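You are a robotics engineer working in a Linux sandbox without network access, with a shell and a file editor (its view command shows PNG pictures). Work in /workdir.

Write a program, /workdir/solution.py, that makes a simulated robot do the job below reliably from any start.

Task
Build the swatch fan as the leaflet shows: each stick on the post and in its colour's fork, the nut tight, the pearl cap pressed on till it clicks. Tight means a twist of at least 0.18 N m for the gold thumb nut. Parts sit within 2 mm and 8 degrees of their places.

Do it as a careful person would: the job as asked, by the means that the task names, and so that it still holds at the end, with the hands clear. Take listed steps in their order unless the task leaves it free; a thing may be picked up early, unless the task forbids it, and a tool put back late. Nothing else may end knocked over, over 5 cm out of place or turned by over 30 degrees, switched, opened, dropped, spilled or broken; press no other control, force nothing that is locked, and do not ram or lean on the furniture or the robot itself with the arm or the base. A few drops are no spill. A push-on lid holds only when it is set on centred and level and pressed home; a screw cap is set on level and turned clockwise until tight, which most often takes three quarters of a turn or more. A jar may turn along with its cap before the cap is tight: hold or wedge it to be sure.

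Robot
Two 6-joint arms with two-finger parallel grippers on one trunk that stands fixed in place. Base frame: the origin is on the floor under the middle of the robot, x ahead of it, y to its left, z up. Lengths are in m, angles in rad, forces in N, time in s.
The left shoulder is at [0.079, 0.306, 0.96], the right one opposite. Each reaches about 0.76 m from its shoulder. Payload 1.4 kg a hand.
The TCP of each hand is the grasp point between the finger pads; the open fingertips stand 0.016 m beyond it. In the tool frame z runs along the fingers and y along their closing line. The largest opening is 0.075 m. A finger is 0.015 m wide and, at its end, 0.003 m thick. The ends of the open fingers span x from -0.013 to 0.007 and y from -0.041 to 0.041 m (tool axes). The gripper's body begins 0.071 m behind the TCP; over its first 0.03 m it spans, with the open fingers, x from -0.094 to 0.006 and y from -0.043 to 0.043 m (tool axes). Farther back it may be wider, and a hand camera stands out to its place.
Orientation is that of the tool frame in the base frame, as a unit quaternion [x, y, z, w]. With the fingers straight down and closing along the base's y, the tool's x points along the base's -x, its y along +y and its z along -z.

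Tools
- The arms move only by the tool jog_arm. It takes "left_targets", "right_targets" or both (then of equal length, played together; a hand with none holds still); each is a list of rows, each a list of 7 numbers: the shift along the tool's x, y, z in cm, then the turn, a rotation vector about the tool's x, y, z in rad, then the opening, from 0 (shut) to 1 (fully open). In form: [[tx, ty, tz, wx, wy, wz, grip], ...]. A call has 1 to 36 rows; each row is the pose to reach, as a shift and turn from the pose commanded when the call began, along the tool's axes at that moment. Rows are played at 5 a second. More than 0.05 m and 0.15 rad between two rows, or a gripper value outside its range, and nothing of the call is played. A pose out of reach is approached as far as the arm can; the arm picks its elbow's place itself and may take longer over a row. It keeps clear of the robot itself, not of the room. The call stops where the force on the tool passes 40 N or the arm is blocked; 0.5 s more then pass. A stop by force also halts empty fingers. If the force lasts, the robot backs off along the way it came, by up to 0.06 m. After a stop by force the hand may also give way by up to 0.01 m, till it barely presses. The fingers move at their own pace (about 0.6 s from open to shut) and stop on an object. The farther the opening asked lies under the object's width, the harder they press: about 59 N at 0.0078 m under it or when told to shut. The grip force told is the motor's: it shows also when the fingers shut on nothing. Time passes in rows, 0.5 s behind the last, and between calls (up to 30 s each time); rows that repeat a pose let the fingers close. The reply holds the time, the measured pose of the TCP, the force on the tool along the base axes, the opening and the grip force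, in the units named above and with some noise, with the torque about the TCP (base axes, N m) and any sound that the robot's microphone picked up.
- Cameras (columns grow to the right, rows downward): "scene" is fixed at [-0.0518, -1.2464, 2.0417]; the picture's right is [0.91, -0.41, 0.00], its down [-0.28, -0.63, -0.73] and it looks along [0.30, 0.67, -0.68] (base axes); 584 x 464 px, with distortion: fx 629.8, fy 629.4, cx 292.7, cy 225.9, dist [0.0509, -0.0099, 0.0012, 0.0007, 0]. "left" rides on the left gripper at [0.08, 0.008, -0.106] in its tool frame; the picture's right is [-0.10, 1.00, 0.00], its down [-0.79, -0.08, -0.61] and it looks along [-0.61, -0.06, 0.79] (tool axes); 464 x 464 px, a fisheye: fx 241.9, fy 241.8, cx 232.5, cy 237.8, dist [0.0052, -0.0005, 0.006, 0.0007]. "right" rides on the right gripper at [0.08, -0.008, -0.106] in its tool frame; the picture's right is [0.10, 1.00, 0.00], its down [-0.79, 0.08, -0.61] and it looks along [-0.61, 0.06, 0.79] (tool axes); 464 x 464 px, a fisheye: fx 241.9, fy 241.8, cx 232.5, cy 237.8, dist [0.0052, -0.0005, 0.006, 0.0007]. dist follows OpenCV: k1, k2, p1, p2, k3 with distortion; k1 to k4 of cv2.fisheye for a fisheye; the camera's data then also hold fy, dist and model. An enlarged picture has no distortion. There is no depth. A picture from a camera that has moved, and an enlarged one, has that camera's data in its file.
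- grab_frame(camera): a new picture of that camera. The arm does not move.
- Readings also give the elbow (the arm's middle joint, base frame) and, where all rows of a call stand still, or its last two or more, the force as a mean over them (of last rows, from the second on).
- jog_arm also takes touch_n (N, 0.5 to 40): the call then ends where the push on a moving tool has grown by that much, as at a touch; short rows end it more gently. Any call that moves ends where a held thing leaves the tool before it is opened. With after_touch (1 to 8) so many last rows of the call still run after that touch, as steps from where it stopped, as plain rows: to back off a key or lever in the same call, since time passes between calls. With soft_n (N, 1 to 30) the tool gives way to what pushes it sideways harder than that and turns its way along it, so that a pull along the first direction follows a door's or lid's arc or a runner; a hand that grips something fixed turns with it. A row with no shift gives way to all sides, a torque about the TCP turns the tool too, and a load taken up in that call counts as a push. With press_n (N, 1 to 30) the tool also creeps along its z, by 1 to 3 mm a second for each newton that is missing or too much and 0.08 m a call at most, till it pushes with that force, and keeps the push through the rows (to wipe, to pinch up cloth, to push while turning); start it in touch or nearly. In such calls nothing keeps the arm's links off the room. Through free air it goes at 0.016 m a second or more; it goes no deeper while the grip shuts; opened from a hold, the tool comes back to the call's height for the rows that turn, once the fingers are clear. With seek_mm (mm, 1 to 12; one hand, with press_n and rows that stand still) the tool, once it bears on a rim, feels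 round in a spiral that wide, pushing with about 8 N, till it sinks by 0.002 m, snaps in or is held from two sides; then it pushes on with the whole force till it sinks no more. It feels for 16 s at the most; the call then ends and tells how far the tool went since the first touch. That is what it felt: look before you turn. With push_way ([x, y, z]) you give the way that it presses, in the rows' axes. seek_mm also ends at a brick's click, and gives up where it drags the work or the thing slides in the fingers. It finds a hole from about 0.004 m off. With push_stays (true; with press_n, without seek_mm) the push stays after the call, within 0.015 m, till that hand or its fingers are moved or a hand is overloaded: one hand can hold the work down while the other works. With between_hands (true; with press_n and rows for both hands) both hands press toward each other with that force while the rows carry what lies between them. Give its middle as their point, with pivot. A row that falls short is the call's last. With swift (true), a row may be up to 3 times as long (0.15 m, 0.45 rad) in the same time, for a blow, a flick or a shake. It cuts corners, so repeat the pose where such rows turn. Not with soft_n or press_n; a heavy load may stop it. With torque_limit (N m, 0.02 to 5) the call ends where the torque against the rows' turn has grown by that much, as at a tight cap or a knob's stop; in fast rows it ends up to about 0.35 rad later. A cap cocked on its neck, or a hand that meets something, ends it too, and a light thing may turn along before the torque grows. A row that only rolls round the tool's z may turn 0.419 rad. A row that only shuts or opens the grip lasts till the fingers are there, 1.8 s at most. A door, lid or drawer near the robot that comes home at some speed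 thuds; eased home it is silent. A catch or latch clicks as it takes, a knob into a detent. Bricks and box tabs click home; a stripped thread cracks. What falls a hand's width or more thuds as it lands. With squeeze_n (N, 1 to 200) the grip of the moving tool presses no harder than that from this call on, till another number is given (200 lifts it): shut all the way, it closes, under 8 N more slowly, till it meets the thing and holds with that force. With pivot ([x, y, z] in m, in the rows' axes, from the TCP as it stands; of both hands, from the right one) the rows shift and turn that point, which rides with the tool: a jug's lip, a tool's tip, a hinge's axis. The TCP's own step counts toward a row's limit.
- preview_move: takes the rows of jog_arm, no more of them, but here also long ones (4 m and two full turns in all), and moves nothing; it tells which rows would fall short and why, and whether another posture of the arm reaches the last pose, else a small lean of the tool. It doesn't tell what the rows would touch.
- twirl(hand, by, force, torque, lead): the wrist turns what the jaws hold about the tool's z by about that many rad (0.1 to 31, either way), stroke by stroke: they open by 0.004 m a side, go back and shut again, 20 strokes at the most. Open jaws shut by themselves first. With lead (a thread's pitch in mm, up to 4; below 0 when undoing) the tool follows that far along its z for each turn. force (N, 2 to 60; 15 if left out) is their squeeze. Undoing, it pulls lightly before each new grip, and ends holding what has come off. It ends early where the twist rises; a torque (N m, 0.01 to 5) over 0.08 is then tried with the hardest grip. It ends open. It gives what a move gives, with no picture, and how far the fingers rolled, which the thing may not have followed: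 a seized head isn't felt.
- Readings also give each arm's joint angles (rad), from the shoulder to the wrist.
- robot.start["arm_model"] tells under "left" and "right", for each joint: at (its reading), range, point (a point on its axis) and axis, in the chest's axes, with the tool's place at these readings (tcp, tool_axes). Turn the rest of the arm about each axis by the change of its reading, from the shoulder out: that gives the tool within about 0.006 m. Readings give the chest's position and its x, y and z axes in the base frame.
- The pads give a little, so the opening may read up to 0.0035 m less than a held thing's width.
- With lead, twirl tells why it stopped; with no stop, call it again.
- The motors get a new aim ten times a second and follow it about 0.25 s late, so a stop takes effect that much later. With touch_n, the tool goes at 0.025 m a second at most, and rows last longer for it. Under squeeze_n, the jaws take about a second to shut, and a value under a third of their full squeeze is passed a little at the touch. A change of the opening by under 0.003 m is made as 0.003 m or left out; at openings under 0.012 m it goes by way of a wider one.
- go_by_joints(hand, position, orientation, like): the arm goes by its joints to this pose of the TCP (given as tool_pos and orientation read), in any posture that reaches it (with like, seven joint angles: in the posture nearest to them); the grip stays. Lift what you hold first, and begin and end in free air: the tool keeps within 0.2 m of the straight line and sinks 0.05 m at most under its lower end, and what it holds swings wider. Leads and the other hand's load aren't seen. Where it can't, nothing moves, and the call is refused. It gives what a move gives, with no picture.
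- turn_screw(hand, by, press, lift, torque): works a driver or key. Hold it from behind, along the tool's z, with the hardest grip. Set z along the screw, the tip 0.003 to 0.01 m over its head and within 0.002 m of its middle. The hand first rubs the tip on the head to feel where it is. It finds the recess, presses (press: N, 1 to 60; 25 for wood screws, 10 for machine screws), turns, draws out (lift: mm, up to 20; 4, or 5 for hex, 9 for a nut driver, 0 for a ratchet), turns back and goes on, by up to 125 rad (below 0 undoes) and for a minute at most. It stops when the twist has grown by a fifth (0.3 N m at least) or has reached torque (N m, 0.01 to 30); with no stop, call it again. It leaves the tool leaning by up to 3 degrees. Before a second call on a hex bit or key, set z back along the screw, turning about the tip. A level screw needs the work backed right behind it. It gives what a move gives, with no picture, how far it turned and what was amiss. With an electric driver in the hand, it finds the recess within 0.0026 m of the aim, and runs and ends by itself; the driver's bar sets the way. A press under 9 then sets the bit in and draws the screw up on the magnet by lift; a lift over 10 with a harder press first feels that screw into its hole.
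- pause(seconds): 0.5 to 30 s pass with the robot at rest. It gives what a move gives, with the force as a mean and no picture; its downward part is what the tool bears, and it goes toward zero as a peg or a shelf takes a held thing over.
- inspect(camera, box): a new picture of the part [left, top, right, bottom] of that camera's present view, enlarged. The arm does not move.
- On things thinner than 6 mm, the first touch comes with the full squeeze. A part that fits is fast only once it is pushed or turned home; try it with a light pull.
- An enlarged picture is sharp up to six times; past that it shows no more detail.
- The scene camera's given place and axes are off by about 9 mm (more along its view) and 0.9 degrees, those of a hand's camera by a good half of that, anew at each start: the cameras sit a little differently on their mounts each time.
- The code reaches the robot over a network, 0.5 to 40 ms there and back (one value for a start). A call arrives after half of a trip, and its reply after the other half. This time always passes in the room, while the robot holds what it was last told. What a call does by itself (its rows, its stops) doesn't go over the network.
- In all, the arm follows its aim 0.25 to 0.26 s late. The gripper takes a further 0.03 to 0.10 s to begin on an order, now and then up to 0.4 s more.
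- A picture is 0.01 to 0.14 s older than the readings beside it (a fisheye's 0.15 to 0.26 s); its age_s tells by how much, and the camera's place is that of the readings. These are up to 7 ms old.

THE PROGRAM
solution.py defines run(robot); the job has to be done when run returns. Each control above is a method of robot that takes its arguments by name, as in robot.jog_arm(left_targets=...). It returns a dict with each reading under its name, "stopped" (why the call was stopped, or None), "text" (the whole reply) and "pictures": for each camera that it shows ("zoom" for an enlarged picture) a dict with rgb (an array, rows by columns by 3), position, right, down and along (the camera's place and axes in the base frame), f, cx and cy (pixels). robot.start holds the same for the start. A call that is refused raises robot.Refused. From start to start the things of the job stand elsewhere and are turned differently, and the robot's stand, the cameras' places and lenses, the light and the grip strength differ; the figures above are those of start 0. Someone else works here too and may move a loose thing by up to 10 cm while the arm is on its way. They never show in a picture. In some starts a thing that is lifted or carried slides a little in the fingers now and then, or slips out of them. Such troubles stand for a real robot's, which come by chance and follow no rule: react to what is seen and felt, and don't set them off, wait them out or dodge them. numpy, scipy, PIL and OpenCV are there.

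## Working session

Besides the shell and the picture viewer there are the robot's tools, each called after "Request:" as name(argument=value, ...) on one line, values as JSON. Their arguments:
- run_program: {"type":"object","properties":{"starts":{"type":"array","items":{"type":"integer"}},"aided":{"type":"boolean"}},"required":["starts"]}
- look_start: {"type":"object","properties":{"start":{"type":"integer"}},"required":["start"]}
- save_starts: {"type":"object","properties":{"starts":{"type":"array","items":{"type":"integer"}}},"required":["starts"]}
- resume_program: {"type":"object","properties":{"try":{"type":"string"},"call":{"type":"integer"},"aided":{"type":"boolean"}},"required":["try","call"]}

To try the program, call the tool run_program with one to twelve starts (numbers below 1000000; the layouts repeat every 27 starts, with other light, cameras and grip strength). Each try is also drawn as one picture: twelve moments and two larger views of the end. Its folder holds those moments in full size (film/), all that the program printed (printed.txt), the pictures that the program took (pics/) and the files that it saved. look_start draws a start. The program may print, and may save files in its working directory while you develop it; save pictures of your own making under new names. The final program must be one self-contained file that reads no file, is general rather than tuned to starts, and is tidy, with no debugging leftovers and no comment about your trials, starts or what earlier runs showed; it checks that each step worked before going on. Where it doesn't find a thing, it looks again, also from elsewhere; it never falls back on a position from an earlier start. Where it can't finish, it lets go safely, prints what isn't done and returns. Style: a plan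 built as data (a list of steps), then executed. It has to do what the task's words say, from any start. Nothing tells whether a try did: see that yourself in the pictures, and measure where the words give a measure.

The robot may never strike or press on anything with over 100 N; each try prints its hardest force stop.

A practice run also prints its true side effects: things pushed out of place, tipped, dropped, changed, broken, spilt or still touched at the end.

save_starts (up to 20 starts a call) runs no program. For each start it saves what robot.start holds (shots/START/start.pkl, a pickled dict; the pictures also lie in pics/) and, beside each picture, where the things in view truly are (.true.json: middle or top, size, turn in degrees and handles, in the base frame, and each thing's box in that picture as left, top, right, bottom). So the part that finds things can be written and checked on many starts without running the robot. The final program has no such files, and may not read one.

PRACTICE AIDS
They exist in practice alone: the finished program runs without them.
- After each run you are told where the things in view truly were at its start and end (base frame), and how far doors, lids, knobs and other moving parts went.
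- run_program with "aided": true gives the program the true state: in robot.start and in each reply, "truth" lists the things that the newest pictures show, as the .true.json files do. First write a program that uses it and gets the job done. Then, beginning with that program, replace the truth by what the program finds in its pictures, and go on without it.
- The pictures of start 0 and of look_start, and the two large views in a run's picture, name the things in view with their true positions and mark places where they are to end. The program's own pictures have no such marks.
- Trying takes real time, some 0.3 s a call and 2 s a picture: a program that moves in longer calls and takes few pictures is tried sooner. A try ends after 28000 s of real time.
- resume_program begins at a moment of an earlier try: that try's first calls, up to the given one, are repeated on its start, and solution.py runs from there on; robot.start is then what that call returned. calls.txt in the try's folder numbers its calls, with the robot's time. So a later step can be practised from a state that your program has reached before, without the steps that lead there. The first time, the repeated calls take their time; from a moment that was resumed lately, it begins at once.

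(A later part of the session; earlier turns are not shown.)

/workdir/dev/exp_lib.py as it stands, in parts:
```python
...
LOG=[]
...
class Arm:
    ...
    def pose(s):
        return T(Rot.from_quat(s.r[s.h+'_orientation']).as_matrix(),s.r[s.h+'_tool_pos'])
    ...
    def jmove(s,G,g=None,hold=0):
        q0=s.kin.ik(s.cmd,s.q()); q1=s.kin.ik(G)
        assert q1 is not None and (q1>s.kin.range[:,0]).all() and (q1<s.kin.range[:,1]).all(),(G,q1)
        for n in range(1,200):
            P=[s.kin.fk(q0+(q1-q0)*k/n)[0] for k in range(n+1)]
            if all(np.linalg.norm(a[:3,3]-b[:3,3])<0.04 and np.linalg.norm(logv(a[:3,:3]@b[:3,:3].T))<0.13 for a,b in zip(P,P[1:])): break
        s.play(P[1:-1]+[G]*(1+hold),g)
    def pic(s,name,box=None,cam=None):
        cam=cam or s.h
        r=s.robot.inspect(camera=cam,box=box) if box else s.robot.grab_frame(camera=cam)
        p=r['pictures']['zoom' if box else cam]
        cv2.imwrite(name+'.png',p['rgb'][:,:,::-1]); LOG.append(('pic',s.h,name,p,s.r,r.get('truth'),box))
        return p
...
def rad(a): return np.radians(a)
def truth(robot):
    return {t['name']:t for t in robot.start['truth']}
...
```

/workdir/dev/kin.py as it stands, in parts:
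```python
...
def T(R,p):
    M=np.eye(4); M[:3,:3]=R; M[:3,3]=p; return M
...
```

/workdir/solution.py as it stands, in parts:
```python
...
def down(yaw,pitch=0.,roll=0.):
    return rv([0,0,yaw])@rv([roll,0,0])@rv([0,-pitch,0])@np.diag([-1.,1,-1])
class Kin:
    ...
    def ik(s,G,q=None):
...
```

```bash
cd /workdir; cat > dev/cam.py <<'EOF'
import cv2, json
class Cam:
    def __init__(s,p):
        s.rgb=p['rgb']; s.f=np.array([p['f'],p.get('fy',p['f'])]); s.c=np.array([p['cx'],p['cy']])
        s.model=p.get('model'); s.dist=np.array(p.get('dist',[0,0,0,0,0]),float)
        u,_,v=np.linalg.svd(np.array([p['right'],p['down'],p['along']]).T)
        s.pose=T(u@v,p['position'])
    def pix(s,P):
        P=np.asarray(P,float); d=s.dist
        if s.model=='fisheye':
            r=np.hypot(P[...,0],P[...,1])+1e-12; t=np.arctan2(r,P[...,2]); t2=t*t
            k=t*(1+t2*(d[0]+t2*(d[1]+t2*(d[2]+t2*d[3]))))/r
            xy=P[...,:2]*k[...,None]
        else:
            xy=P[...,:2]/np.maximum(P[...,2:],1e-6)
            if s.model=='radial':
                x,y=xy[...,0],xy[...,1]; r2=np.minimum(x*x+y*y,2); k=1+r2*(d[0]+r2*(d[1]+r2*d[4]))
                xy=np.stack([x*k+2*d[2]*x*y+d[3]*(r2+2*x*x),y*k+d[2]*(r2+2*y*y)+2*d[3]*x*y],-1)
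        return xy*s.f+s.c
    def proj(s,P,pose=None):
        M=s.pose if pose is None else pose
        return s.pix((np.asarray(P,float)-M[:3,3])@M[:3,:3])
    def ray(s,uv):
        m=(np.asarray(uv,float)-s.c)/s.f
        if s.model=='fisheye':
            rd=np.hypot(m[...,0],m[...,1])+1e-12; t=rd.copy(); d=s.dist
            for _ in range(8):
                t2=t*t; t=rd/(1+t2*(d[0]+t2*(d[1]+t2*(d[2]+t2*d[3]))))
            return np.concatenate([m*(np.sin(t)/rd)[...,None],np.cos(t)[...,None]],-1)
        v=np.concatenate([m,np.ones_like(m[...,:1])],-1)
        if s.model=='radial':
            for _ in range(6): v[...,:2]+=m-(s.pix(v)-s.c)/s.f
        return v/np.linalg.norm(v,axis=-1,keepdims=True)
    def hit(s,uv,z,pose=None):
        M=s.pose if pose is None else pose
        d=s.ray(uv)@M[:3,:3].T
        return M[:3,3]+d*((z-M[2,3])/d[...,2])[...,None]
    def top(s,x0,x1,y0,y1,z,res,pose=None):
        X,Y=np.meshgrid(np.arange(x0,x1,res),np.arange(y1,y0,-res))
        uv=s.proj(np.stack([X,Y,np.full_like(X,z)],-1),pose).astype(np.float32)
        return cv2.remap(s.rgb,uv[...,0],uv[...,1],cv2.INTER_CUBIC)
def loadpic(f):
    p=json.load(open(f[:-4]+'.json')); p['rgb']=cv2.imread(f)[:,:,::-1].copy(); return Cam(p)
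EOF
cat dev/kin.py dev/cam.py > dev/base.py
cat > /tmp/t.py <<'EOF'
import sys,pickle; sys.path.insert(0,'/workdir/dev')
from base import *
c=loadpic('runs/005_start1/pics/005_zoom.png')
a=c.top(0.538-.13,0.538+.13,-0.029-.13,-0.029+.13,0.748,0.0003)
c=loadpic('runs/005_start1/pics/007_zoom.png')
b=c.top(0.541-.13,0.541+.13,0.21-.13,0.21+.13,0.762,0.0003)
cv2.imwrite('m.png',np.hstack([a,b])[:,:,::-1])
EOF
ls runs/005_start1/pics; python3 /tmp/t.py
```

```text
000_left.json
000_left.png
000_right.json
000_right.png
000_scene.json
000_scene.png
001_zoom.json
001_zoom.png
002_zoom.json
002_zoom.png
003_zoom.json
003_zoom.png
004_zoom.json
004_zoom.png
005_zoom.json
005_zoom.png
006_zoom.json
006_zoom.png
007_zoom.json
007_zoom.png
```

View /workdir/m.png

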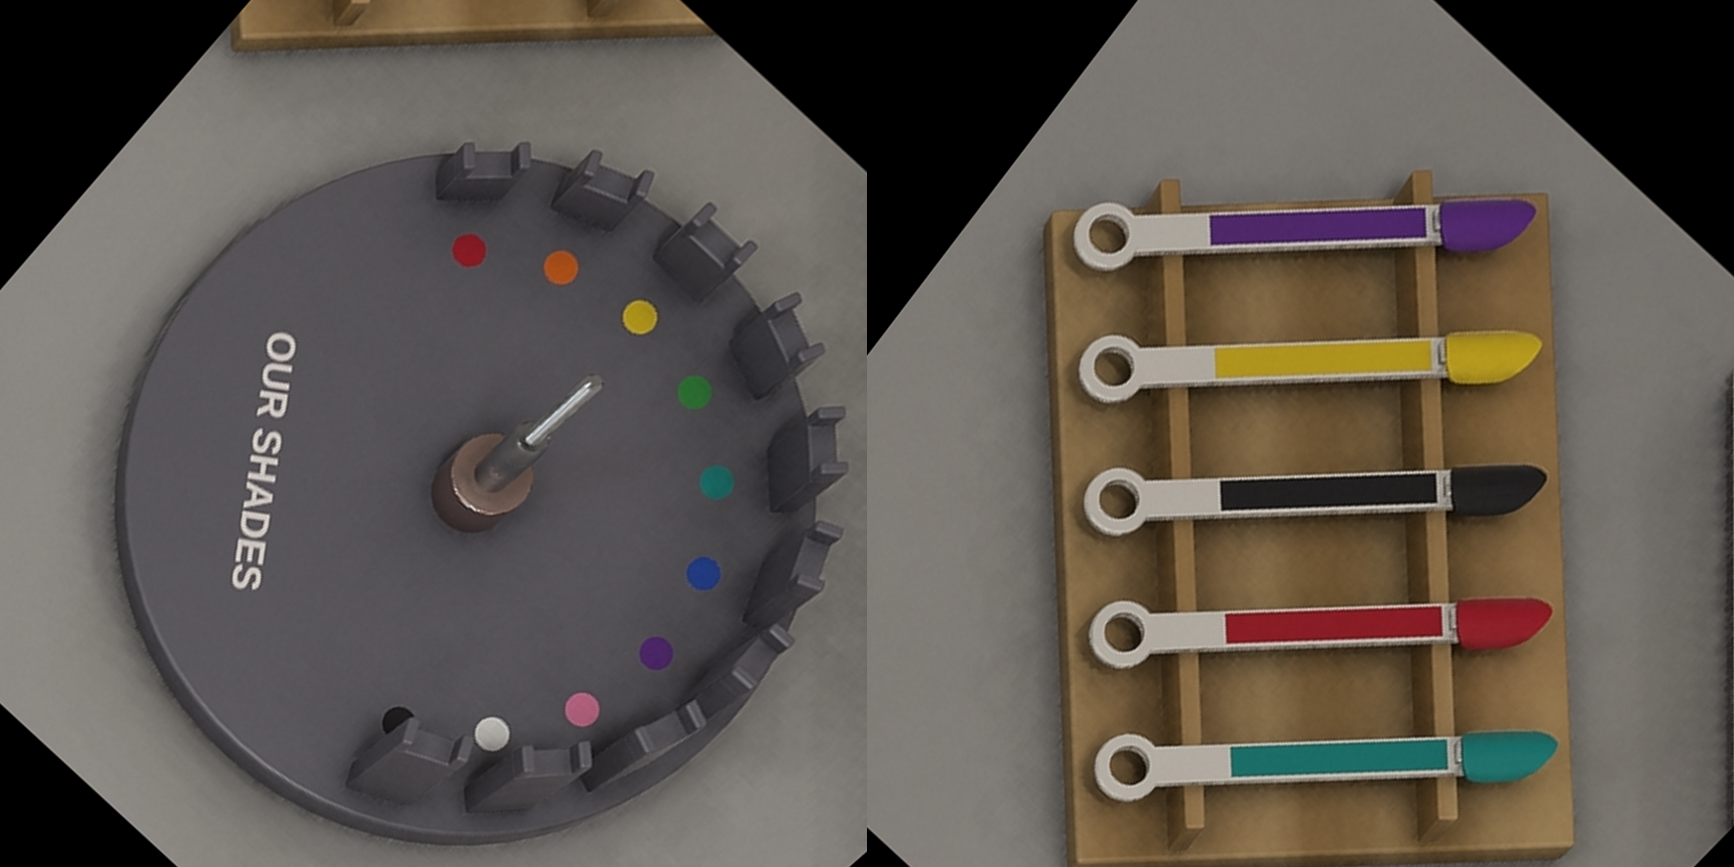

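```bash
cd /workdir; python3 -c "
import json,pickle
for i in range(27):
    th={}
    for c in ('scene','left','right'):
        for t in json.load(open(f'shots/{i}/pics/000_{c}.true.json'))['things']: th[t['name']]=t
    print(i,[(n[:5],th[n]['tilt'],th[n]['foot_top_z']) for n in ('hub cover','gold thumb nut','pearl cap')], set(th[n]['tilt'] for n in th if 'swatch' in n), [ (n,th[n].get('centre')) for n in th if 'swatch' not in n and 'board' not in n and n not in ('hub cover','gold thumb nut','pearl cap')])
"
python3 -c "
import pickle,numpy as np,cv2
ims=[]
for i in range(12,27):
    s=pickle.load(open(f'/workdir/shots/{i}/start.pkl','rb'))
    ims.append(s['pictures']['scene']['rgb'][:,:,::-1])
m=np.vstack([np.hstack(ims[r*3:r*3+3]) for r in range(5)])
cv2.imwrite('/workdir/m.png',m)
"
```

```text
0 [('hub c', 0, [0.748, 0.756]), ('gold ', 0, [0.748, 0.761]), ('pearl', 0, [0.748, 0.766])] {0} [('door lever', [0.088, 0.572, 1.021])]
1 [('hub c', 0, [0.74, 0.748]), ('gold ', 0, [0.748, 0.761]), ('pearl', 0, [0.748, 0.766])] {0} [('black powder jar', [0.596, -0.54, 0.761])]
2 [('hub c', 0, [0.748, 0.756]), ('gold ', 0, [0.748, 0.761]), ('pearl', 0, [0.748, 0.766])] {0} [('black powder jar', [0.596, -0.49, 0.761])]
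3 [('hub c', 0, [0.74, 0.748]), ('gold ', 0, [0.748, 0.761]), ('pearl', 90, [0.738, 0.759])] {0} [('door lever', [0.139, 0.722, 1.021])]
4 [('hub c', 0, [0.748, 0.756]), ('gold ', 0, [0.748, 0.761]), ('pearl', 0, [0.74, 0.758])] {0} [('purple powder jar', [0.596, -0.455, 0.761]), ('black powder jar', [0.596, -0.39, 0.761])]
5 [('hub c', 19, [0.738, 0.76]), ('gold ', 52, [0.735, 0.768]), ('pearl', 0, [0.748, 0.766])] {0} [('door lever', [0.138, 0.672, 1.021])]
6 [('hub c', 0, [0.748, 0.756]), ('gold ', 0, [0.748, 0.761]), ('pearl', 0, [0.748, 0.766])] {0} [('black powder jar', [0.546, -0.54, 0.761])]
7 [('hub c', 0, [0.748, 0.756]), ('gold ', 0, [0.748, 0.761]), ('pearl', 0, [0.74, 0.758])] {0} [('black powder jar', [0.546, -0.44, 0.761])]
8 [('hub c', 20, [0.738, 0.76]), ('gold ', 0, [0.748, 0.761]), ('pearl', 0, [0.748, 0.766])] {0} [('black powder jar', [0.596, -0.44, 0.761])]
9 [('hub c', 0, [0.748, 0.756]), ('gold ', 0, [0.748, 0.761]), ('pearl', 0, [0.748, 0.766])] {0} []
10 [('hub c', 0, [0.748, 0.756]), ('gold ', 35, [0.735, 0.765]), ('pearl', 132, [0.734, 0.762])] {0} [('purple powder jar', [0.546, -0.455, 0.761])]
11 [('hub c', 26, [0.737, 0.764]), ('gold ', 0, [0.748, 0.761]), ('pearl', 0, [0.748, 0.766])] {0} []
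12 [('hub c', 0, [0.748, 0.756]), ('gold ', 48, [0.733, 0.769]), ('pearl', 0, [0.74, 0.758])] {0} []
13 [('hub c', 21, [0.738, 0.761]), ('gold ', 0, [0.748, 0.761]), ('pearl', 0, [0.748, 0.766])] {0} [('black powder jar', [0.546, -0.44, 0.761])]
14 [('hub c', 0, [0.748, 0.756]), ('gold ', 0, [0.748, 0.761]), ('pearl', 90, [0.738, 0.759])] {0} []
15 [('hub c', 0, [0.748, 0.756]), ('gold ', 0, [0.748, 0.761]), ('pearl', 0, [0.74, 0.758])] {0} [('door lever', [0.089, 0.722, 1.021])]
16 [('hub c', 19, [0.738, 0.76]), ('gold ', 0, [0.748, 0.761]), ('pearl', 0, [0.748, 0.766])] {0} []
17 [('hub c', 0, [0.74, 0.748]), ('gold ', 0, [0.74, 0.753]), ('pearl', 0, [0.748, 0.766])] {0} [('black powder jar', [0.596, -0.49, 0.761])]
18 [('hub c', 0, [0.74, 0.748]), ('gold ', 0, [0.748, 0.761]), ('pearl', 0, [0.748, 0.766])] {0} [('door lever', [0.039, 0.572, 1.021])]
19 [('hub c', 0, [0.748, 0.756]), ('gold ', 0, [0.748, 0.761]), ('pearl', 0, [0.74, 0.758])] {0} []
20 [('hub c', 0, [0.748, 0.756]), ('gold ', 0, [0.748, 0.761]), ('pearl', 90, [0.738, 0.759])] {0} [('door lever', [0.089, 0.572, 1.021])]
21 [('hub c', 0, [0.748, 0.756]), ('gold ', 47, [0.735, 0.767]), ('pearl', 0, [0.748, 0.766])] {0} []
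22 [('hub c', 0, [0.74, 0.748]), ('gold ', 0, [0.748, 0.761]), ('pearl', 0, [0.74, 0.758])] {0} [('purple powder jar', [0.596, -0.505, 0.761])]
23 [('hub c', 0, [0.748, 0.756]), ('gold ', 0, [0.748, 0.761]), ('pearl', 0, [0.748, 0.766])] {0} []
24 [('hub c', 0, [0.748, 0.756]), ('gold ', 0, [0.748, 0.761]), ('pearl', 0, [0.748, 0.766])] {0} []
25 [('hub c', 0, [0.748, 0.756]), ('gold ', 0, [0.748, 0.761]), ('pearl', 0, [0.74, 0.758])] {0} []
26 [('hub c', 0, [0.748, 0.756]), ('gold ', 0, [0.748, 0.761]), ('pearl', 0, [0.74, 0.758])] {0} [('door lever', [0.088, 0.722, 1.021])]
```

View /workdir/m.png

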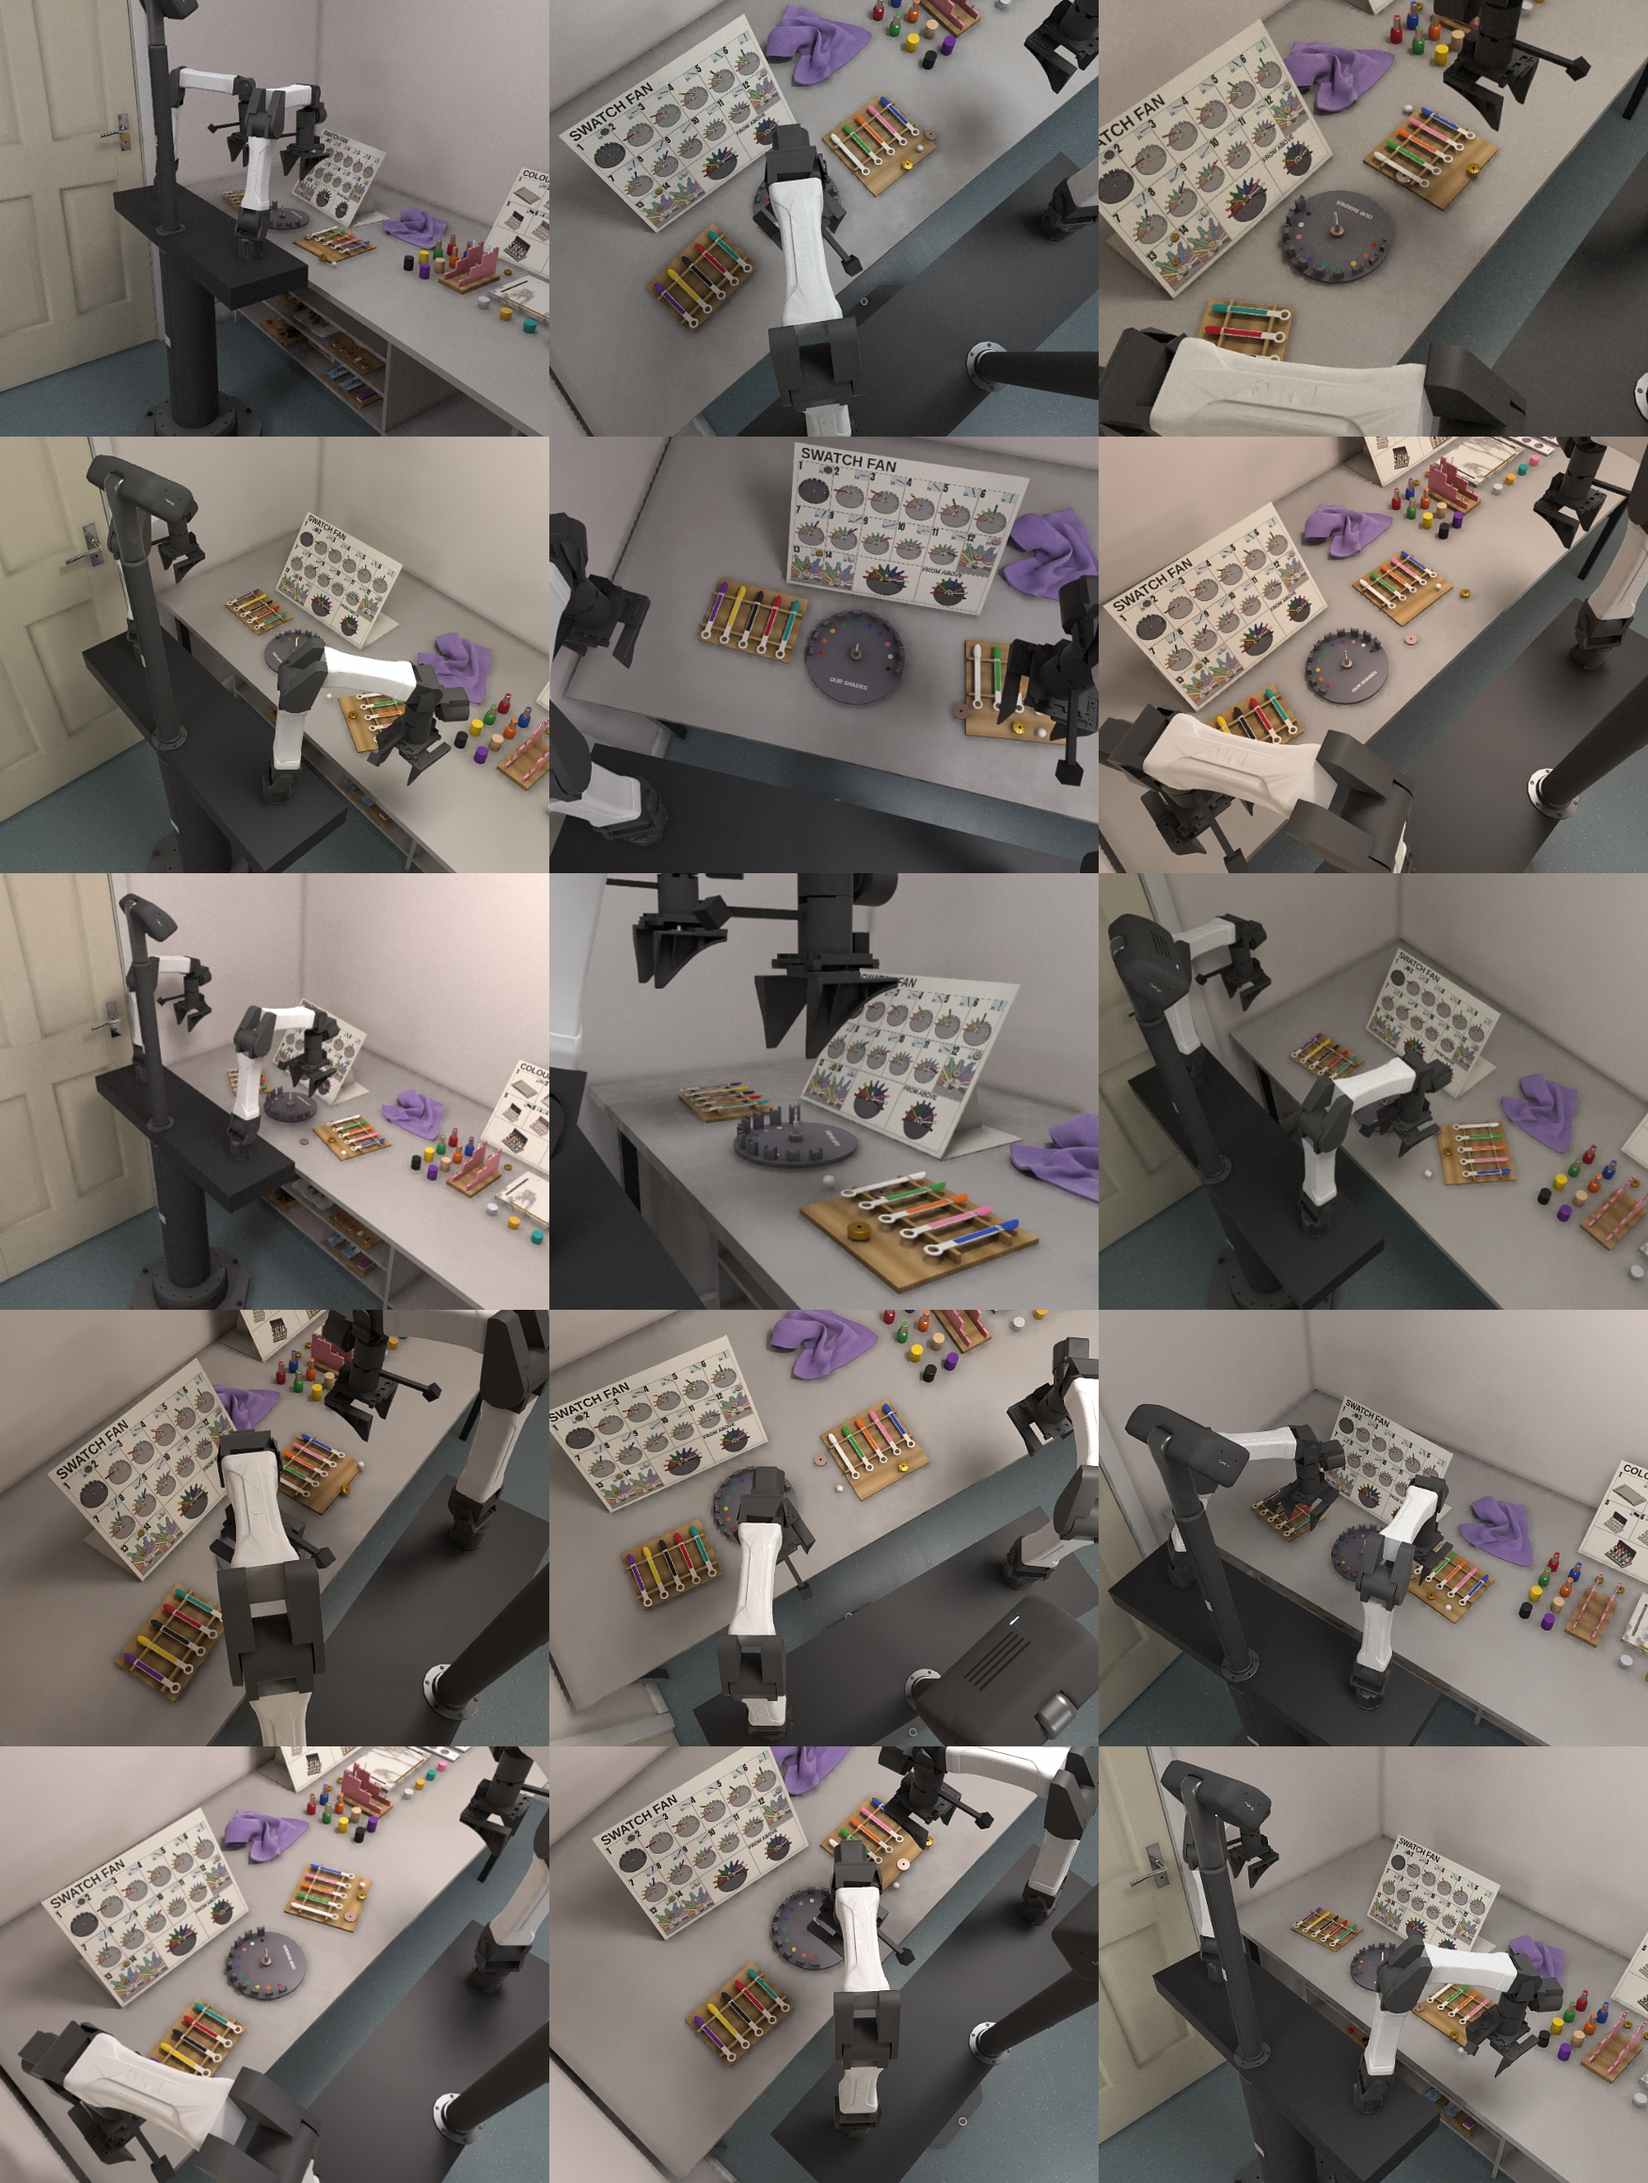

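```bash
cd /workdir; cat >> dev/exp_lib.py <<'EOF'
def reachable(A,G,m=0.06):
    q=A.kin.ik(G)
    return q is not None and (q>A.kin.range[:,0]+m).all() and (q<A.kin.range[:,1]-m).all() and q[2]>0.55
def pick_pose(A,p,yaw,p0=0):
    for pit in range(p0,46,5):
        G=T(down(yaw,rad(pit)),p)
        if reachable(A,G): return G
def campose(A):
    p=A.robot.start['pictures'][A.h]; r=A.robot.start
    c=Cam(p); M0=T(Rot.from_quat(r[A.h+'_orientation']).as_matrix(),r[A.h+'_tool_pos'])
    return c, A.pose()@np.linalg.inv(M0)@c.pose
def zoom(A,name,P,half):
    c,M=campose(A); uv=c.proj(P,M); uv=np.clip(uv,half,463-half)
    return A.pic(name,[int(uv[0]-half),int(uv[1]-half),int(uv[0]+half),int(uv[1]+half)])
def radial(A,p): return np.arctan2(p[1]-(0.3 if A.h=='left' else -0.3),p[0]-0.06)
def uvec(a): return np.array([np.cos(a),np.sin(a),0])
EOF
cat > dev/e3.py <<'EOF'
def exp(robot):
    R=Arm(robot,'right'); L=Arm(robot,'left')
    L.jmove(T(down(rad(-10),rad(15)),[0.42,0.26,0.94]),g=1,hold=1)
    R.jmove(T(down(rad(10),rad(15)),[0.42,-0.22,0.94]),g=1,hold=1)
    L.pic('sL'); R.pic('sR')
    tr={}
    for e in LOG:
        if e[0]=='pic':
            for t in e[5]: tr[t['name']]=t
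    tr.update(truth(robot))
    R.pic('sR1',[112,40,352,280]); L.pic('sL1',[112,40,352,280])
    for n,k in (('hub cover','h'),('gold thumb nut','n'),('pearl cap','c')):
        c=np.array(tr[n]['centre']); a=radial(R,c)
        for j,(da,back,dz) in enumerate(((0,0.0,0.06),(35,0.0,0.06))):
            G=None
            for d in (da,-da,da/2,0):
                G=pick_pose(R,c+[0,0,dz],a+rad(d),20*j)
                if G is not None: break
            R.jmove(G,hold=1); zoom(R,f'{k}{j}',c,50)
            if j==0: R.pic(f'{k}f')
    R.jmove(T(down(rad(10),rad(15)),[0.42,-0.22,0.94]),g=1,hold=1)
    c=np.array(tr['black swatch stick']['centre']); a=rad(tr['black swatch stick']['yaw']+90)
    L.jmove(pick_pose(L,c+[0,0,0.06],a),g=0.35,hold=1); L.pic('k0'); zoom(L,'k1',c,110)
    c=np.array(tr['swatch fan stand']['centre']); c[2]=0.748; a=radial(L,c)
    for j,(da,back,z) in enumerate(((0,0.0,0.87),(30,0.02,0.86),(-30,0.02,0.86))):
        G=pick_pose(L,c-back*uvec(a)+[0,0,z-c[2]],a+rad(da))
        if G is None: continue
        L.jmove(G,hold=1); zoom(L,f't{j}',c,125)
        if j==0: L.pic('tf'); zoom(L,'tz',c+[0,0,0.03],50)
EOF
cat dev/base.py dev/exp_lib.py dev/e3.py > solution.py
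```

```text
(no output)
```

Request:
run_program(starts=[3,5,10,19], aided=true)

```text
start 3: the program ran to its end; ended at 28 s after 33 calls; force stops 0; side effects: none; picture: runs/008_start3/film.png
truly, at the start (base frame, m): swatch fan stand middle [0.523, 0.097, 0.778], turned 108.0 degrees; red swatch stick middle [0.557, 0.313, 0.762], turned -96.0 degrees; orange swatch stick middle [0.578, -0.228, 0.762], turned -108.0 degrees; yellow swatch stick middle [0.566, 0.393, 0.762], turned -96.0 degrees; green swatch stick middle [0.59, -0.19, 0.762], turned -108.0 degrees; teal swatch stick middle [0.553, 0.273, 0.762], turned -96.0 degrees; blue swatch stick middle [0.553, -0.305, 0.762], turned -108.0 degrees; purple swatch stick middle [0.57, 0.432, 0.762], turned -96.0 degrees; pink swatch stick middle [0.566, -0.267, 0.762], turned -108.0 degrees; white swatch stick middle [0.602, -0.152, 0.762], turned -108.0 degrees; black swatch stick middle [0.562, 0.353, 0.762], turned -96.0 degrees; hub cover middle [0.669, -0.293, 0.744], turned -121.0 degrees; gold thumb nut middle [0.46, -0.267, 0.754], turned 43.0 degrees; pearl cap middle [0.519, -0.095, 0.748], turned -18.0 degrees; door lever middle [0.139, 0.722, 1.021], turned to -0.0 degrees (shut 0.0, open 40.0); stick board middle [0.57, 0.352, 0.75], turned -96.0 degrees
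truly, at the end (base frame, m): swatch fan stand middle [0.523, 0.097, 0.778], turned 108.0 degrees; red swatch stick middle [0.557, 0.313, 0.762], turned -96.0 degrees; orange swatch stick middle [0.578, -0.228, 0.762], turned -108.0 degrees; yellow swatch stick middle [0.566, 0.393, 0.762], turned -96.0 degrees; green swatch stick middle [0.59, -0.19, 0.762], turned -108.0 degrees; teal swatch stick middle [0.553, 0.273, 0.762], turned -96.0 degrees; blue swatch stick middle [0.553, -0.305, 0.762], turned -108.0 degrees; purple swatch stick middle [0.57, 0.432, 0.762], turned -96.0 degrees; pink swatch stick middle [0.566, -0.267, 0.762], turned -108.0 degrees; white swatch stick middle [0.602, -0.152, 0.762], turned -108.0 degrees; black swatch stick middle [0.562, 0.353, 0.762], turned -96.0 degrees; hub cover middle [0.669, -0.293, 0.744], turned -121.0 degrees; gold thumb nut middle [0.46, -0.267, 0.754], turned 43.0 degrees; pearl cap middle [0.519, -0.095, 0.748], turned -18.0 degrees; nut and stick board middle [0.561, -0.223, 0.75], turned -108.0 degrees; stick board middle [0.57, 0.352, 0.75], turned -96.0 degrees
truly, parts that move: door lever turns from 0 (shut) to 40 (open) degrees: -0 at the start, -0 to -0 on the way, -0 at the end
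left t 2.2 p [0.4174 0.2592 0.9411] err [-2.6 -0.8  1.1] [-0.14  0.36 -0.09] F [-0.6, 0.2, 0.0] w 0.075 0.0  ["left joints allow a turn about the tool's z of: [2.094, -2.094]"]
right t 4.7 p [ 0.417  -0.2197  0.9412] err [-3.   0.3  1.2] [ 0.14 -0.11  0.44] F [-1.8, -0.5, -0.4] w 0.075 0.1  ["right joints allow a turn about the tool's z of: [2.094, -2.094]"]
right t 7.4 p [ 0.6645 -0.2918  0.8077] err [-4.5  1.2  3.7] [-0.06  0.31 -0.08] F [-2.2, -0.3, -0.6] w 0.075 0.1  ["right joints allow a turn about the tool's z of: [2.094, -2.094]"]
right t 9.3 p [ 0.6688 -0.2927  0.8085] err [-0.2  0.3  4.5] [-0.3  -0.55  0.  ] F [-1.7, 0.2, -0.8] w 0.075 0.0  ["right joints allow a turn about the tool's z of: [2.618, -1.396]"]
right t 11.7 p [ 0.4586 -0.2657  0.813 ] err [-1.4  1.3 -1. ] [0.34 0.01 0.1 ] F [0.7, 0.0, 0.1] w 0.075 0.0  ["right joints allow a turn about the tool's z of: [2.094, -2.094]"]
right t 13.7 p [ 0.4589 -0.2671  0.8112] err [-1.1 -0.1 -2.8] [-0.23  0.33 -0.08] F [0.6, 0.6, -1.0] w 0.075 0.0  ["right joints allow a turn about the tool's z of: [2.793, -1.396]"]
right t 15.5 p [ 0.5184 -0.0904  0.8114] err [-0.6  4.6  3.4] [ 0.67 -0.08  0.34] F [-0.2, -0.9, -0.4] w 0.075 0.1  ["right joints allow a turn about the tool's z of: [2.094, -2.094]"]
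right t 17.3 p [ 0.5166 -0.0939  0.8042] err [-2.4  1.1 -3.8] [-0.56  0.37 -0.  ] F [1.0, -0.2, -0.4] w 0.075 0.0  ["right joints allow a turn about the tool's z of: [2.793, -1.396]"]
right t 19.5 p [ 0.4206 -0.2155  0.9389] err [ 0.6  4.5 -1.1] [ 0.27 -0.32  0.45] F [-0.1, 0.2, 0.7] w 0.075 0.1  ["right joints allow a turn about the tool's z of: [2.094, -2.094]"]
left t 21.5 p [0.5635 0.3511 0.8229] err [ 1.5 -1.9  0.9] [ 0.26 -0.46  0.16] F [-4.3, -0.6, -0.6] w 0.026 0.0  ["left joints allow a turn about the tool's z of: [1.92, -2.269]"]
left t 23.8 p [0.5235 0.0968 0.8624] err [ 0.5 -0.2 -7.6] [-0.07  0.92  0.  ] F [0.8, -0.6, 0.0] w 0.026 0.1  ["left joints allow a turn about the tool's z of: [2.094, -2.094]"]
left t 25.7 p [0.5038 0.1035 0.8597] err [-0.9 -1.5 -0.3] [-0.25  0.05 -0.6 ] F [-3.3, 0.5, 0.4] w 0.026 0.0  ["left joints allow a turn about the tool's z of: [2.618, -1.571]"]
left t 28.4 p [0.5058 0.1058 0.8603] err [1.1 0.8 0.3] [0.11 0.07 0.29] F [-0.6, 0.4, -0.6] w 0.026 0.0  ["left joints allow a turn about the tool's z of: [1.571, -2.618]"]

start 5: the program ran to its end; ended at 27 s after 33 calls; force stops 0; side effects: none; picture: runs/008_start5/film.png
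truly, at the start (base frame, m): swatch fan stand middle [0.557, 0.024, 0.778], turned -81.0 degrees; red swatch stick middle [0.53, 0.232, 0.762], turned -75.0 degrees; orange swatch stick middle [0.573, -0.273, 0.762], turned -92.0 degrees; yellow swatch stick middle [0.509, 0.309, 0.762], turned -75.0 degrees; green swatch stick middle [0.575, -0.233, 0.762], turned -92.0 degrees; teal swatch stick middle [0.54, 0.193, 0.762], turned -75.0 degrees; blue swatch stick middle [0.571, -0.353, 0.762], turned -92.0 degrees; purple swatch stick middle [0.498, 0.347, 0.762], turned -75.0 degrees; pink swatch stick middle [0.572, -0.313, 0.762], turned -92.0 degrees; white swatch stick middle [0.576, -0.193, 0.762], turned -92.0 degrees; black swatch stick middle [0.519, 0.27, 0.762], turned -75.0 degrees; hub cover middle [0.498, -0.161, 0.749], turned 39.0 degrees; gold thumb nut middle [0.452, -0.23, 0.751], turned -24.0 degrees; pearl cap middle [0.464, -0.3, 0.757], turned 161.0 degrees; door lever middle [0.138, 0.672, 1.021], turned to -0.0 degrees (shut 0.0, open 40.0); stick board middle [0.527, 0.272, 0.75], turned -75.0 degrees
truly, at the end (base frame, m): swatch fan stand middle [0.557, 0.024, 0.778], turned -81.0 degrees; red swatch stick middle [0.53, 0.232, 0.762], turned -75.0 degrees; orange swatch stick middle [0.573, -0.273, 0.762], turned -92.0 degrees; yellow swatch stick middle [0.509, 0.309, 0.762], turned -75.0 degrees; green swatch stick middle [0.575, -0.233, 0.762], turned -92.0 degrees; teal swatch stick middle [0.54, 0.193, 0.762], turned -75.0 degrees; blue swatch stick middle [0.571, -0.353, 0.762], turned -92.0 degrees; purple swatch stick middle [0.498, 0.347, 0.762], turned -75.0 degrees; pink swatch stick middle [0.572, -0.313, 0.762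], turned -92.0 degrees; white swatch stick middle [0.576, -0.193, 0.762], turned -92.0 degrees; black swatch stick middle [0.519, 0.27, 0.762], turned -75.0 degrees; hub cover middle [0.498, -0.161, 0.749], turned 39.0 degrees; gold thumb nut middle [0.452, -0.23, 0.751], turned -24.0 degrees; pearl cap middle [0.464, -0.3, 0.757], turned 161.0 degrees; nut and stick board middle [0.556, -0.272, 0.75], turned -92.0 degrees; swatch fan leaflet middle [0.79, 0.035, 0.873], turned -91.0 degrees
truly, parts that move: door lever turns from 0 (shut) to 40 (open) degrees: -0 at the start, -0 to -0 on the way, -0 at the end
left t 2.2 p [0.4194 0.2604 0.9407] err [-0.6  0.4  0.7] [ 0.21 -0.02 -0.39] F [-0.5, 0.9, -0.8] w 0.075 0.1  ["left joints allow a turn about the tool's z of: [2.094, -2.094]"]
right t 4.9 p [ 0.4187 -0.22    0.9422] err [-1.3  0.   2.2] [0.36 0.15 0.35] F [-1.0, -0.1, 0.6] w 0.075 0.1  ["right joints allow a turn about the tool's z of: [2.094, -2.094]"]
right t 6.7 p [ 0.4996 -0.1615  0.8101] err [ 1.6 -0.5  1.1] [ 0.2  -0.55 -0.23] F [2.2, 1.0, 0.4] w 0.075 0.0  ["right joints allow a turn about the tool's z of: [2.094, -2.094]"]
right t 8.8 p [ 0.4954 -0.1599  0.8062] err [-2.6  1.1 -2.8] [-0.3   0.59  0.05] F [2.0, 0.2, -0.2] w 0.075 0.1  ["right joints allow a turn about the tool's z of: [2.793, -1.396]"]
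right t 10.9 p [ 0.4524 -0.2283  0.813 ] err [0.4 1.7 2. ] [ 0.52 -0.64  0.32] F [-0.7, -0.3, 0.1] w 0.075 0.1  ["right joints allow a turn about the tool's z of: [2.094, -2.094]"]
right t 12.9 p [ 0.4502 -0.2296  0.8091] err [-1.8  0.4 -1.9] [-0.14  0.73  0.06] F [1.9, 0.9, 0.2] w 0.075 0.0  ["right joints allow a turn about the tool's z of: [2.793, -1.396]"]
right t 15.1 p [ 0.4642 -0.2983  0.8184] err [0.2 1.7 1.4] [ 0.34 -0.46  0.34] F [-0.4, 0.1, 0.5] w 0.075 0.0  ["right joints allow a turn about the tool's z of: [2.094, -2.094]"]
right t 17.1 p [ 0.4623 -0.2989  0.8148] err [-1.7  1.1 -2.2] [ 0.07  0.6  -0.23] F [1.0, 0.9, 0.5] w 0.075 0.1  ["right joints allow a turn about the tool's z of: [2.793, -1.396]"]
right t 18.6 p [ 0.4184 -0.22    0.936 ] err [-1.6  0.  -4. ] [0.32 0.61 0.35] F [-0.2, 0.6, -0.9] w 0.075 0.0  ["right joints allow a turn about the tool's z of: [2.094, -2.094]"]
left t 20.4 p [0.5207 0.2687 0.8209] err [ 1.7 -1.3 -1.1] [-0.18 -0.37 -0.64] F [0.2, 0.0, 0.3] w 0.026 0.0  ["left joints allow a turn about the tool's z of: [2.443, -1.745]"]
left t 22.7 p [0.5563 0.0238 0.8697] err [-0.7 -0.2 -0.3] [-0.12  0.2  -0.18] F [1.3, -0.8, 0.4] w 0.026 0.0  ["left joints allow a turn about the tool's z of: [2.094, -2.094]"]
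left t 24.6 p [0.5389 0.0351 0.8549] err [-0.6  1.4 -5.1] [ 0.18  0.76 -0.21] F [2.4, -1.1, -1.3] w 0.026 0.1  ["left joints allow a turn about the tool's z of: [2.618, -1.571]"]
left t 27.3 p [0.5379 0.0327 0.8573] err [-1.6 -1.  -2.7] [0.38 0.13 0.21] F [0.0, 0.3, -0.6] w 0.026 0.0  ["left joints allow a turn about the tool's z of: [1.571, -2.618]"]

start 10: the program ran to its end; ended at 28 s after 33 calls; force stops 0; side effects: none; picture: runs/008_start10/film.png
truly, at the start (base frame, m): swatch fan stand middle [0.474, 0.132, 0.778], turned -12.0 degrees; red swatch stick middle [0.478, 0.369, 0.762], turned -106.0 degrees; orange swatch stick middle [0.478, -0.145, 0.762], turned -90.0 degrees; yellow swatch stick middle [0.5, 0.446, 0.762], turned -106.0 degrees; green swatch stick middle [0.478, -0.105, 0.762], turned -90.0 degrees; teal swatch stick middle [0.468, 0.33, 0.762], turned -106.0 degrees; blue swatch stick middle [0.478, -0.225, 0.762], turned -90.0 degrees; purple swatch stick middle [0.511, 0.484, 0.762], turned -106.0 degrees; pink swatch stick middle [0.478, -0.185, 0.762], turned -90.0 degrees; white swatch stick middle [0.478, -0.065, 0.762], turned -90.0 degrees; black swatch stick middle [0.489, 0.407, 0.762], turned -106.0 degrees; hub cover middle [0.469, -0.134, 0.752], turned -37.0 degrees; gold thumb nut middle [0.352, -0.126, 0.75], turned 101.0 degrees; pearl cap middle [0.332, -0.194, 0.748], turned -111.0 degrees; stick board middle [0.497, 0.405, 0.75], turned -106.0 degrees; purple powder jar middle [0.546, -0.455, 0.761], turned -90.0 degrees
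truly, at the end (base frame, m): swatch fan stand middle [0.474, 0.132, 0.778], turned -12.0 degrees; red swatch stick middle [0.478, 0.369, 0.762], turned -106.0 degrees; orange swatch stick middle [0.478, -0.145, 0.762], turned -90.0 degrees; yellow swatch stick middle [0.5, 0.446, 0.762], turned -106.0 degrees; green swatch stick middle [0.478, -0.105, 0.762], turned -90.0 degrees; teal swatch stick middle [0.468, 0.33, 0.762], turned -106.0 degrees; blue swatch stick middle [0.478, -0.225, 0.762], turned -90.0 degrees; purple swatch stick middle [0.511, 0.484, 0.762], turned -106.0 degrees; pink swatch stick middle [0.478, -0.185, 0.762], turned -90.0 degrees; white swatch stick middle [0.478, -0.065, 0.762], turned -90.0 degrees; black swatch stick middle [0.489, 0.407, 0.762], turned -106.0 degrees; hub cover middle [0.469, -0.134, 0.752], turned -37.0 degrees; gold thumb nut middle [0.352, -0.126, 0.75], turned 101.0 degrees; pearl cap middle [0.332, -0.194, 0.748], turned -111.0 degrees; nut and stick board middle [0.461, -0.145, 0.75], turned -90.0 degrees; swatch fan leaflet middle [0.715, 0.169, 0.873], turned -90.0 degrees
left t 2.6 p [0.4183 0.2589 0.9405] err [-1.7 -1.1  0.5] [-0.04  0.24 -0.08] F [-0.6, -0.3, -1.1] w 0.0751 0.0  ["left joints allow a turn about the tool's z of: [2.094, -2.094]"]
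right t 4.9 p [ 0.4181 -0.2198  0.9433] err [-1.9  0.2  3.3] [0.15 0.01 0.32] F [0.2, 0.8, 0.1] w 0.0751 0.1  ["right joints allow a turn about the tool's z of: [2.094, -2.094]"]
right t 6.8 p [ 0.4685 -0.1329  0.8131] err [-0.5  1.1  1.1] [-0.07 -0.25 -0.3 ] F [-0.5, -0.6, -0.4] w 0.0751 0.2  ["right joints allow a turn about the tool's z of: [2.094, -2.094]"]
right t 8.8 p [ 0.4677 -0.1336  0.8101] err [-1.3  0.4 -1.9] [-0.13  0.55 -0.2 ] F [1.1, 0.8, -0.6] w 0.0751 0.1  ["right joints allow a turn about the tool's z of: [2.793, -1.396]"]
right t 10.6 p [ 0.3513 -0.1281  0.8079] err [-0.7 -2.1 -2.1] [-0.12  0.44  0.17] F [-0.9, -0.1, -1.3] w 0.0751 0.2  ["right joints allow a turn about the tool's z of: [2.094, -2.094]"]
right t 12.6 p [ 0.3516 -0.1264  0.8085] err [-0.4 -0.4 -1.5] [-0.5   0.4  -0.45] F [0.8, 0.6, 0.0] w 0.0751 0.0  ["right joints allow a turn about the tool's z of: [2.793, -1.396]"]
right t 14.8 p [ 0.3329 -0.1917  0.8088] err [0.9 2.3 0.8] [ 0.38 -0.16  0.16] F [-0.4, 0.3, 0.1] w 0.0751 0.1  ["right joints allow a turn about the tool's z of: [2.094, -2.094]"]
right t 16.8 p [ 0.3315 -0.194   0.807 ] err [-0.5  0.  -1. ] [-0.17  0.32  0.04] F [0.2, 0.1, -0.3] w 0.0751 0.0  ["right joints allow a turn about the tool's z of: [2.793, -1.396]"]
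right t 19.0 p [ 0.418  -0.2183  0.9385] err [-2.   1.7 -1.5] [ 0.29 -0.32  0.34] F [-0.3, -1.0, 0.4] w 0.0751 0.0  ["right joints allow a turn about the tool's z of: [2.094, -2.094]"]
left t 20.9 p [0.4902 0.4057 0.8236] err [ 1.2 -1.3  1.6] [-0.18 -0.44  0.26] F [-0.5, 0.6, -0.2] w 0.0266 0.0  ["left joints allow a turn about the tool's z of: [1.571, -2.618]"]
left t 23.3 p [0.4732 0.1308 0.8724] err [-0.8 -1.2  2.4] [-0.4  -0.27 -0.29] F [3.7, -2.2, 0.6] w 0.0266 0.1  ["left joints allow a turn about the tool's z of: [2.094, -2.094]"]
left t 25.2 p [0.4534 0.1389 0.8573] err [-2.1 -0.6 -2.7] [ 0.07  0.58 -0.35] F [0.2, 0.6, 0.4] w 0.0266 0.1  ["left joints allow a turn about the tool's z of: [2.618, -1.571]"]
left t 27.8 p [0.4542 0.1395 0.8597] err [-1.3 -0.  -0.3] [0.05 0.1  0.29] F [0.8, -0.6, -0.6] w 0.0266 0.0  ["left joints allow a turn about the tool's z of: [1.571, -2.618]"]

start 19: the program ran to its end; ended at 27 s after 33 calls; force stops 0; side effects: none; picture: runs/008_start19/film.png
truly, at the start (base frame, m): swatch fan stand middle [0.506, 0.077, 0.778], turned 71.0 degrees; red swatch stick middle [0.492, 0.321, 0.762], turned -95.0 degrees; orange swatch stick middle [0.506, -0.24, 0.762], turned -91.0 degrees; yellow swatch stick middle [0.499, 0.401, 0.762], turned -95.0 degrees; green swatch stick middle [0.506, -0.2, 0.762], turned -91.0 degrees; teal swatch stick middle [0.489, 0.281, 0.762], turned -95.0 degrees; blue swatch stick middle [0.504, -0.32, 0.762], turned -91.0 degrees; purple swatch stick middle [0.502, 0.441, 0.762], turned -95.0 degrees; pink swatch stick middle [0.505, -0.28, 0.762], turned -91.0 degrees; white swatch stick middle [0.507, -0.16, 0.762], turned -91.0 degrees; black swatch stick middle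 [0.496, 0.361, 0.762], turned -95.0 degrees; hub cover middle [0.495, -0.168, 0.752], turned -9.0 degrees; gold thumb nut middle [0.41, -0.238, 0.754], turned -91.0 degrees; pearl cap middle [0.462, -0.093, 0.749], turned -176.0 degrees; nut and stick board middle [0.488, -0.24, 0.75], turned -91.0 degrees; stick board middle [0.503, 0.36, 0.75], turned -95.0 degrees
truly, at the end (base frame, m): swatch fan stand middle [0.506, 0.077, 0.778], turned 71.0 degrees; red swatch stick middle [0.492, 0.321, 0.762], turned -95.0 degrees; orange swatch stick middle [0.506, -0.24, 0.762], turned -91.0 degrees; yellow swatch stick middle [0.499, 0.401, 0.762], turned -95.0 degrees; green swatch stick middle [0.506, -0.2, 0.762], turned -91.0 degrees; teal swatch stick middle [0.489, 0.281, 0.762], turned -95.0 degrees; blue swatch stick middle [0.504, -0.32, 0.762], turned -91.0 degrees; purple swatch stick middle [0.502, 0.441, 0.762], turned -95.0 degrees; pink swatch stick middle [0.505, -0.28, 0.762], turned -91.0 degrees; white swatch stick middle [0.507, -0.16, 0.762], turned -91.0 degrees; black swatch stick middle [0.496, 0.361, 0.762], turned -95.0 degrees; hub cover middle [0.495, -0.168, 0.752], turned -9.0 degrees; gold thumb nut middle [0.41, -0.238, 0.754], turned -91.0 degrees; pearl cap middle [0.462, -0.093, 0.749], turned -176.0 degrees; nut and stick board middle [0.488, -0.24, 0.75], turned -91.0 degrees; swatch fan leaflet middle [0.753, 0.115, 0.873], turned -89.0 degrees
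left t 1.8 p [0.4202 0.2604 0.9427] err [0.2 0.4 2.7] [ 0.12 -0.23  0.19] F [-0.1, 0.0, 0.4] w 0.0749 0.0  ["left joints allow a turn about the tool's z of: [2.094, -2.094]"]
right t 3.1 p [ 0.4195 -0.2184  0.9419] err [-0.5  1.6  1.9] [ 0.09 -0.1  -0.04] F [1.8, 1.0, 0.0] w 0.0749 0.0  ["right joints allow a turn about the tool's z of: [2.094, -2.094]"]
right t 5.1 p [ 0.4966 -0.1694  0.813 ] err [ 1.6 -1.4  1. ] [-0.16 -0.49 -0.44] F [-1.6, -0.2, -0.2] w 0.0749 0.1  ["right joints allow a turn about the tool's z of: [2.094, -2.094]"]
right t 7.2 p [ 0.4934 -0.1675  0.8094] err [-1.6  0.5 -2.6] [-0.35  0.76 -0.09] F [0.6, 0.0, 0.0] w 0.0749 0.1  ["right joints allow a turn about the tool's z of: [2.793, -1.396]"]
right t 9.5 p [ 0.4077 -0.2363  0.8124] err [-2.3  1.7 -1.6] [-0.03  0.34  0.28] F [-2.3, -0.7, 0.8] w 0.0749 0.1  ["right joints allow a turn about the tool's z of: [2.094, -2.094]"]
right t 11.6 p [ 0.4092 -0.2373  0.8124] err [-0.8  0.7 -1.6] [-0.4   0.52 -0.07] F [0.3, 0.5, -0.4] w 0.0749 0.1  ["right joints allow a turn about the tool's z of: [2.793, -1.396]"]
right t 13.4 p [ 0.4623 -0.0919  0.811 ] err [0.3 1.1 2. ] [ 0.36 -0.5   0.3 ] F [-0.7, -0.1, -0.3] w 0.0749 0.0  ["right joints allow a turn about the tool's z of: [2.094, -2.094]"]
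right t 15.4 p [ 0.4598 -0.0929  0.8058] err [-2.2  0.1 -3.2] [-0.54  0.59 -0.27] F [1.1, -0.1, -0.3] w 0.0749 0.2  ["right joints allow a turn about the tool's z of: [2.793, -1.396]"]
right t 17.9 p [ 0.4198 -0.218   0.9382] err [-0.2  2.  -1.8] [0.26 0.15 0.22] F [0.7, 0.1, 0.2] w 0.0749 0.0  ["right joints allow a turn about the tool's z of: [2.094, -2.094]"]
left t 19.6 p [0.4968 0.359  0.8242] err [ 0.8 -2.   2.2] [-0.13 -0.45 -0.04] F [-1.5, -0.2, 0.0] w 0.0262 0.0  ["left joints allow a turn about the tool's z of: [1.92, -2.269]"]
left t 22.1 p [0.5052 0.0759 0.8709] err [-0.8 -1.1  0.9] [-0.09 -0.   -0.26] F [-3.9, 1.8, -0.5] w 0.0262 0.0  ["left joints allow a turn about the tool's z of: [2.094, -2.094]"]
left t 24.1 p [0.4877 0.0845 0.8607] err [-0.4 -1.4  0.7] [-0.24  0.06 -0.58] F [3.1, -1.5, 0.5] w 0.0262 0.1  ["left joints allow a turn about the tool's z of: [2.618, -1.571]"]
left t 26.8 p [0.4877 0.0874 0.8574] err [-0.4  1.5 -2.6] [0.39 0.11 0.31] F [-1.3, 0.2, 0.4] w 0.0262 0.1  ["left joints allow a turn about the tool's z of: [1.571, -2.618]"]
```

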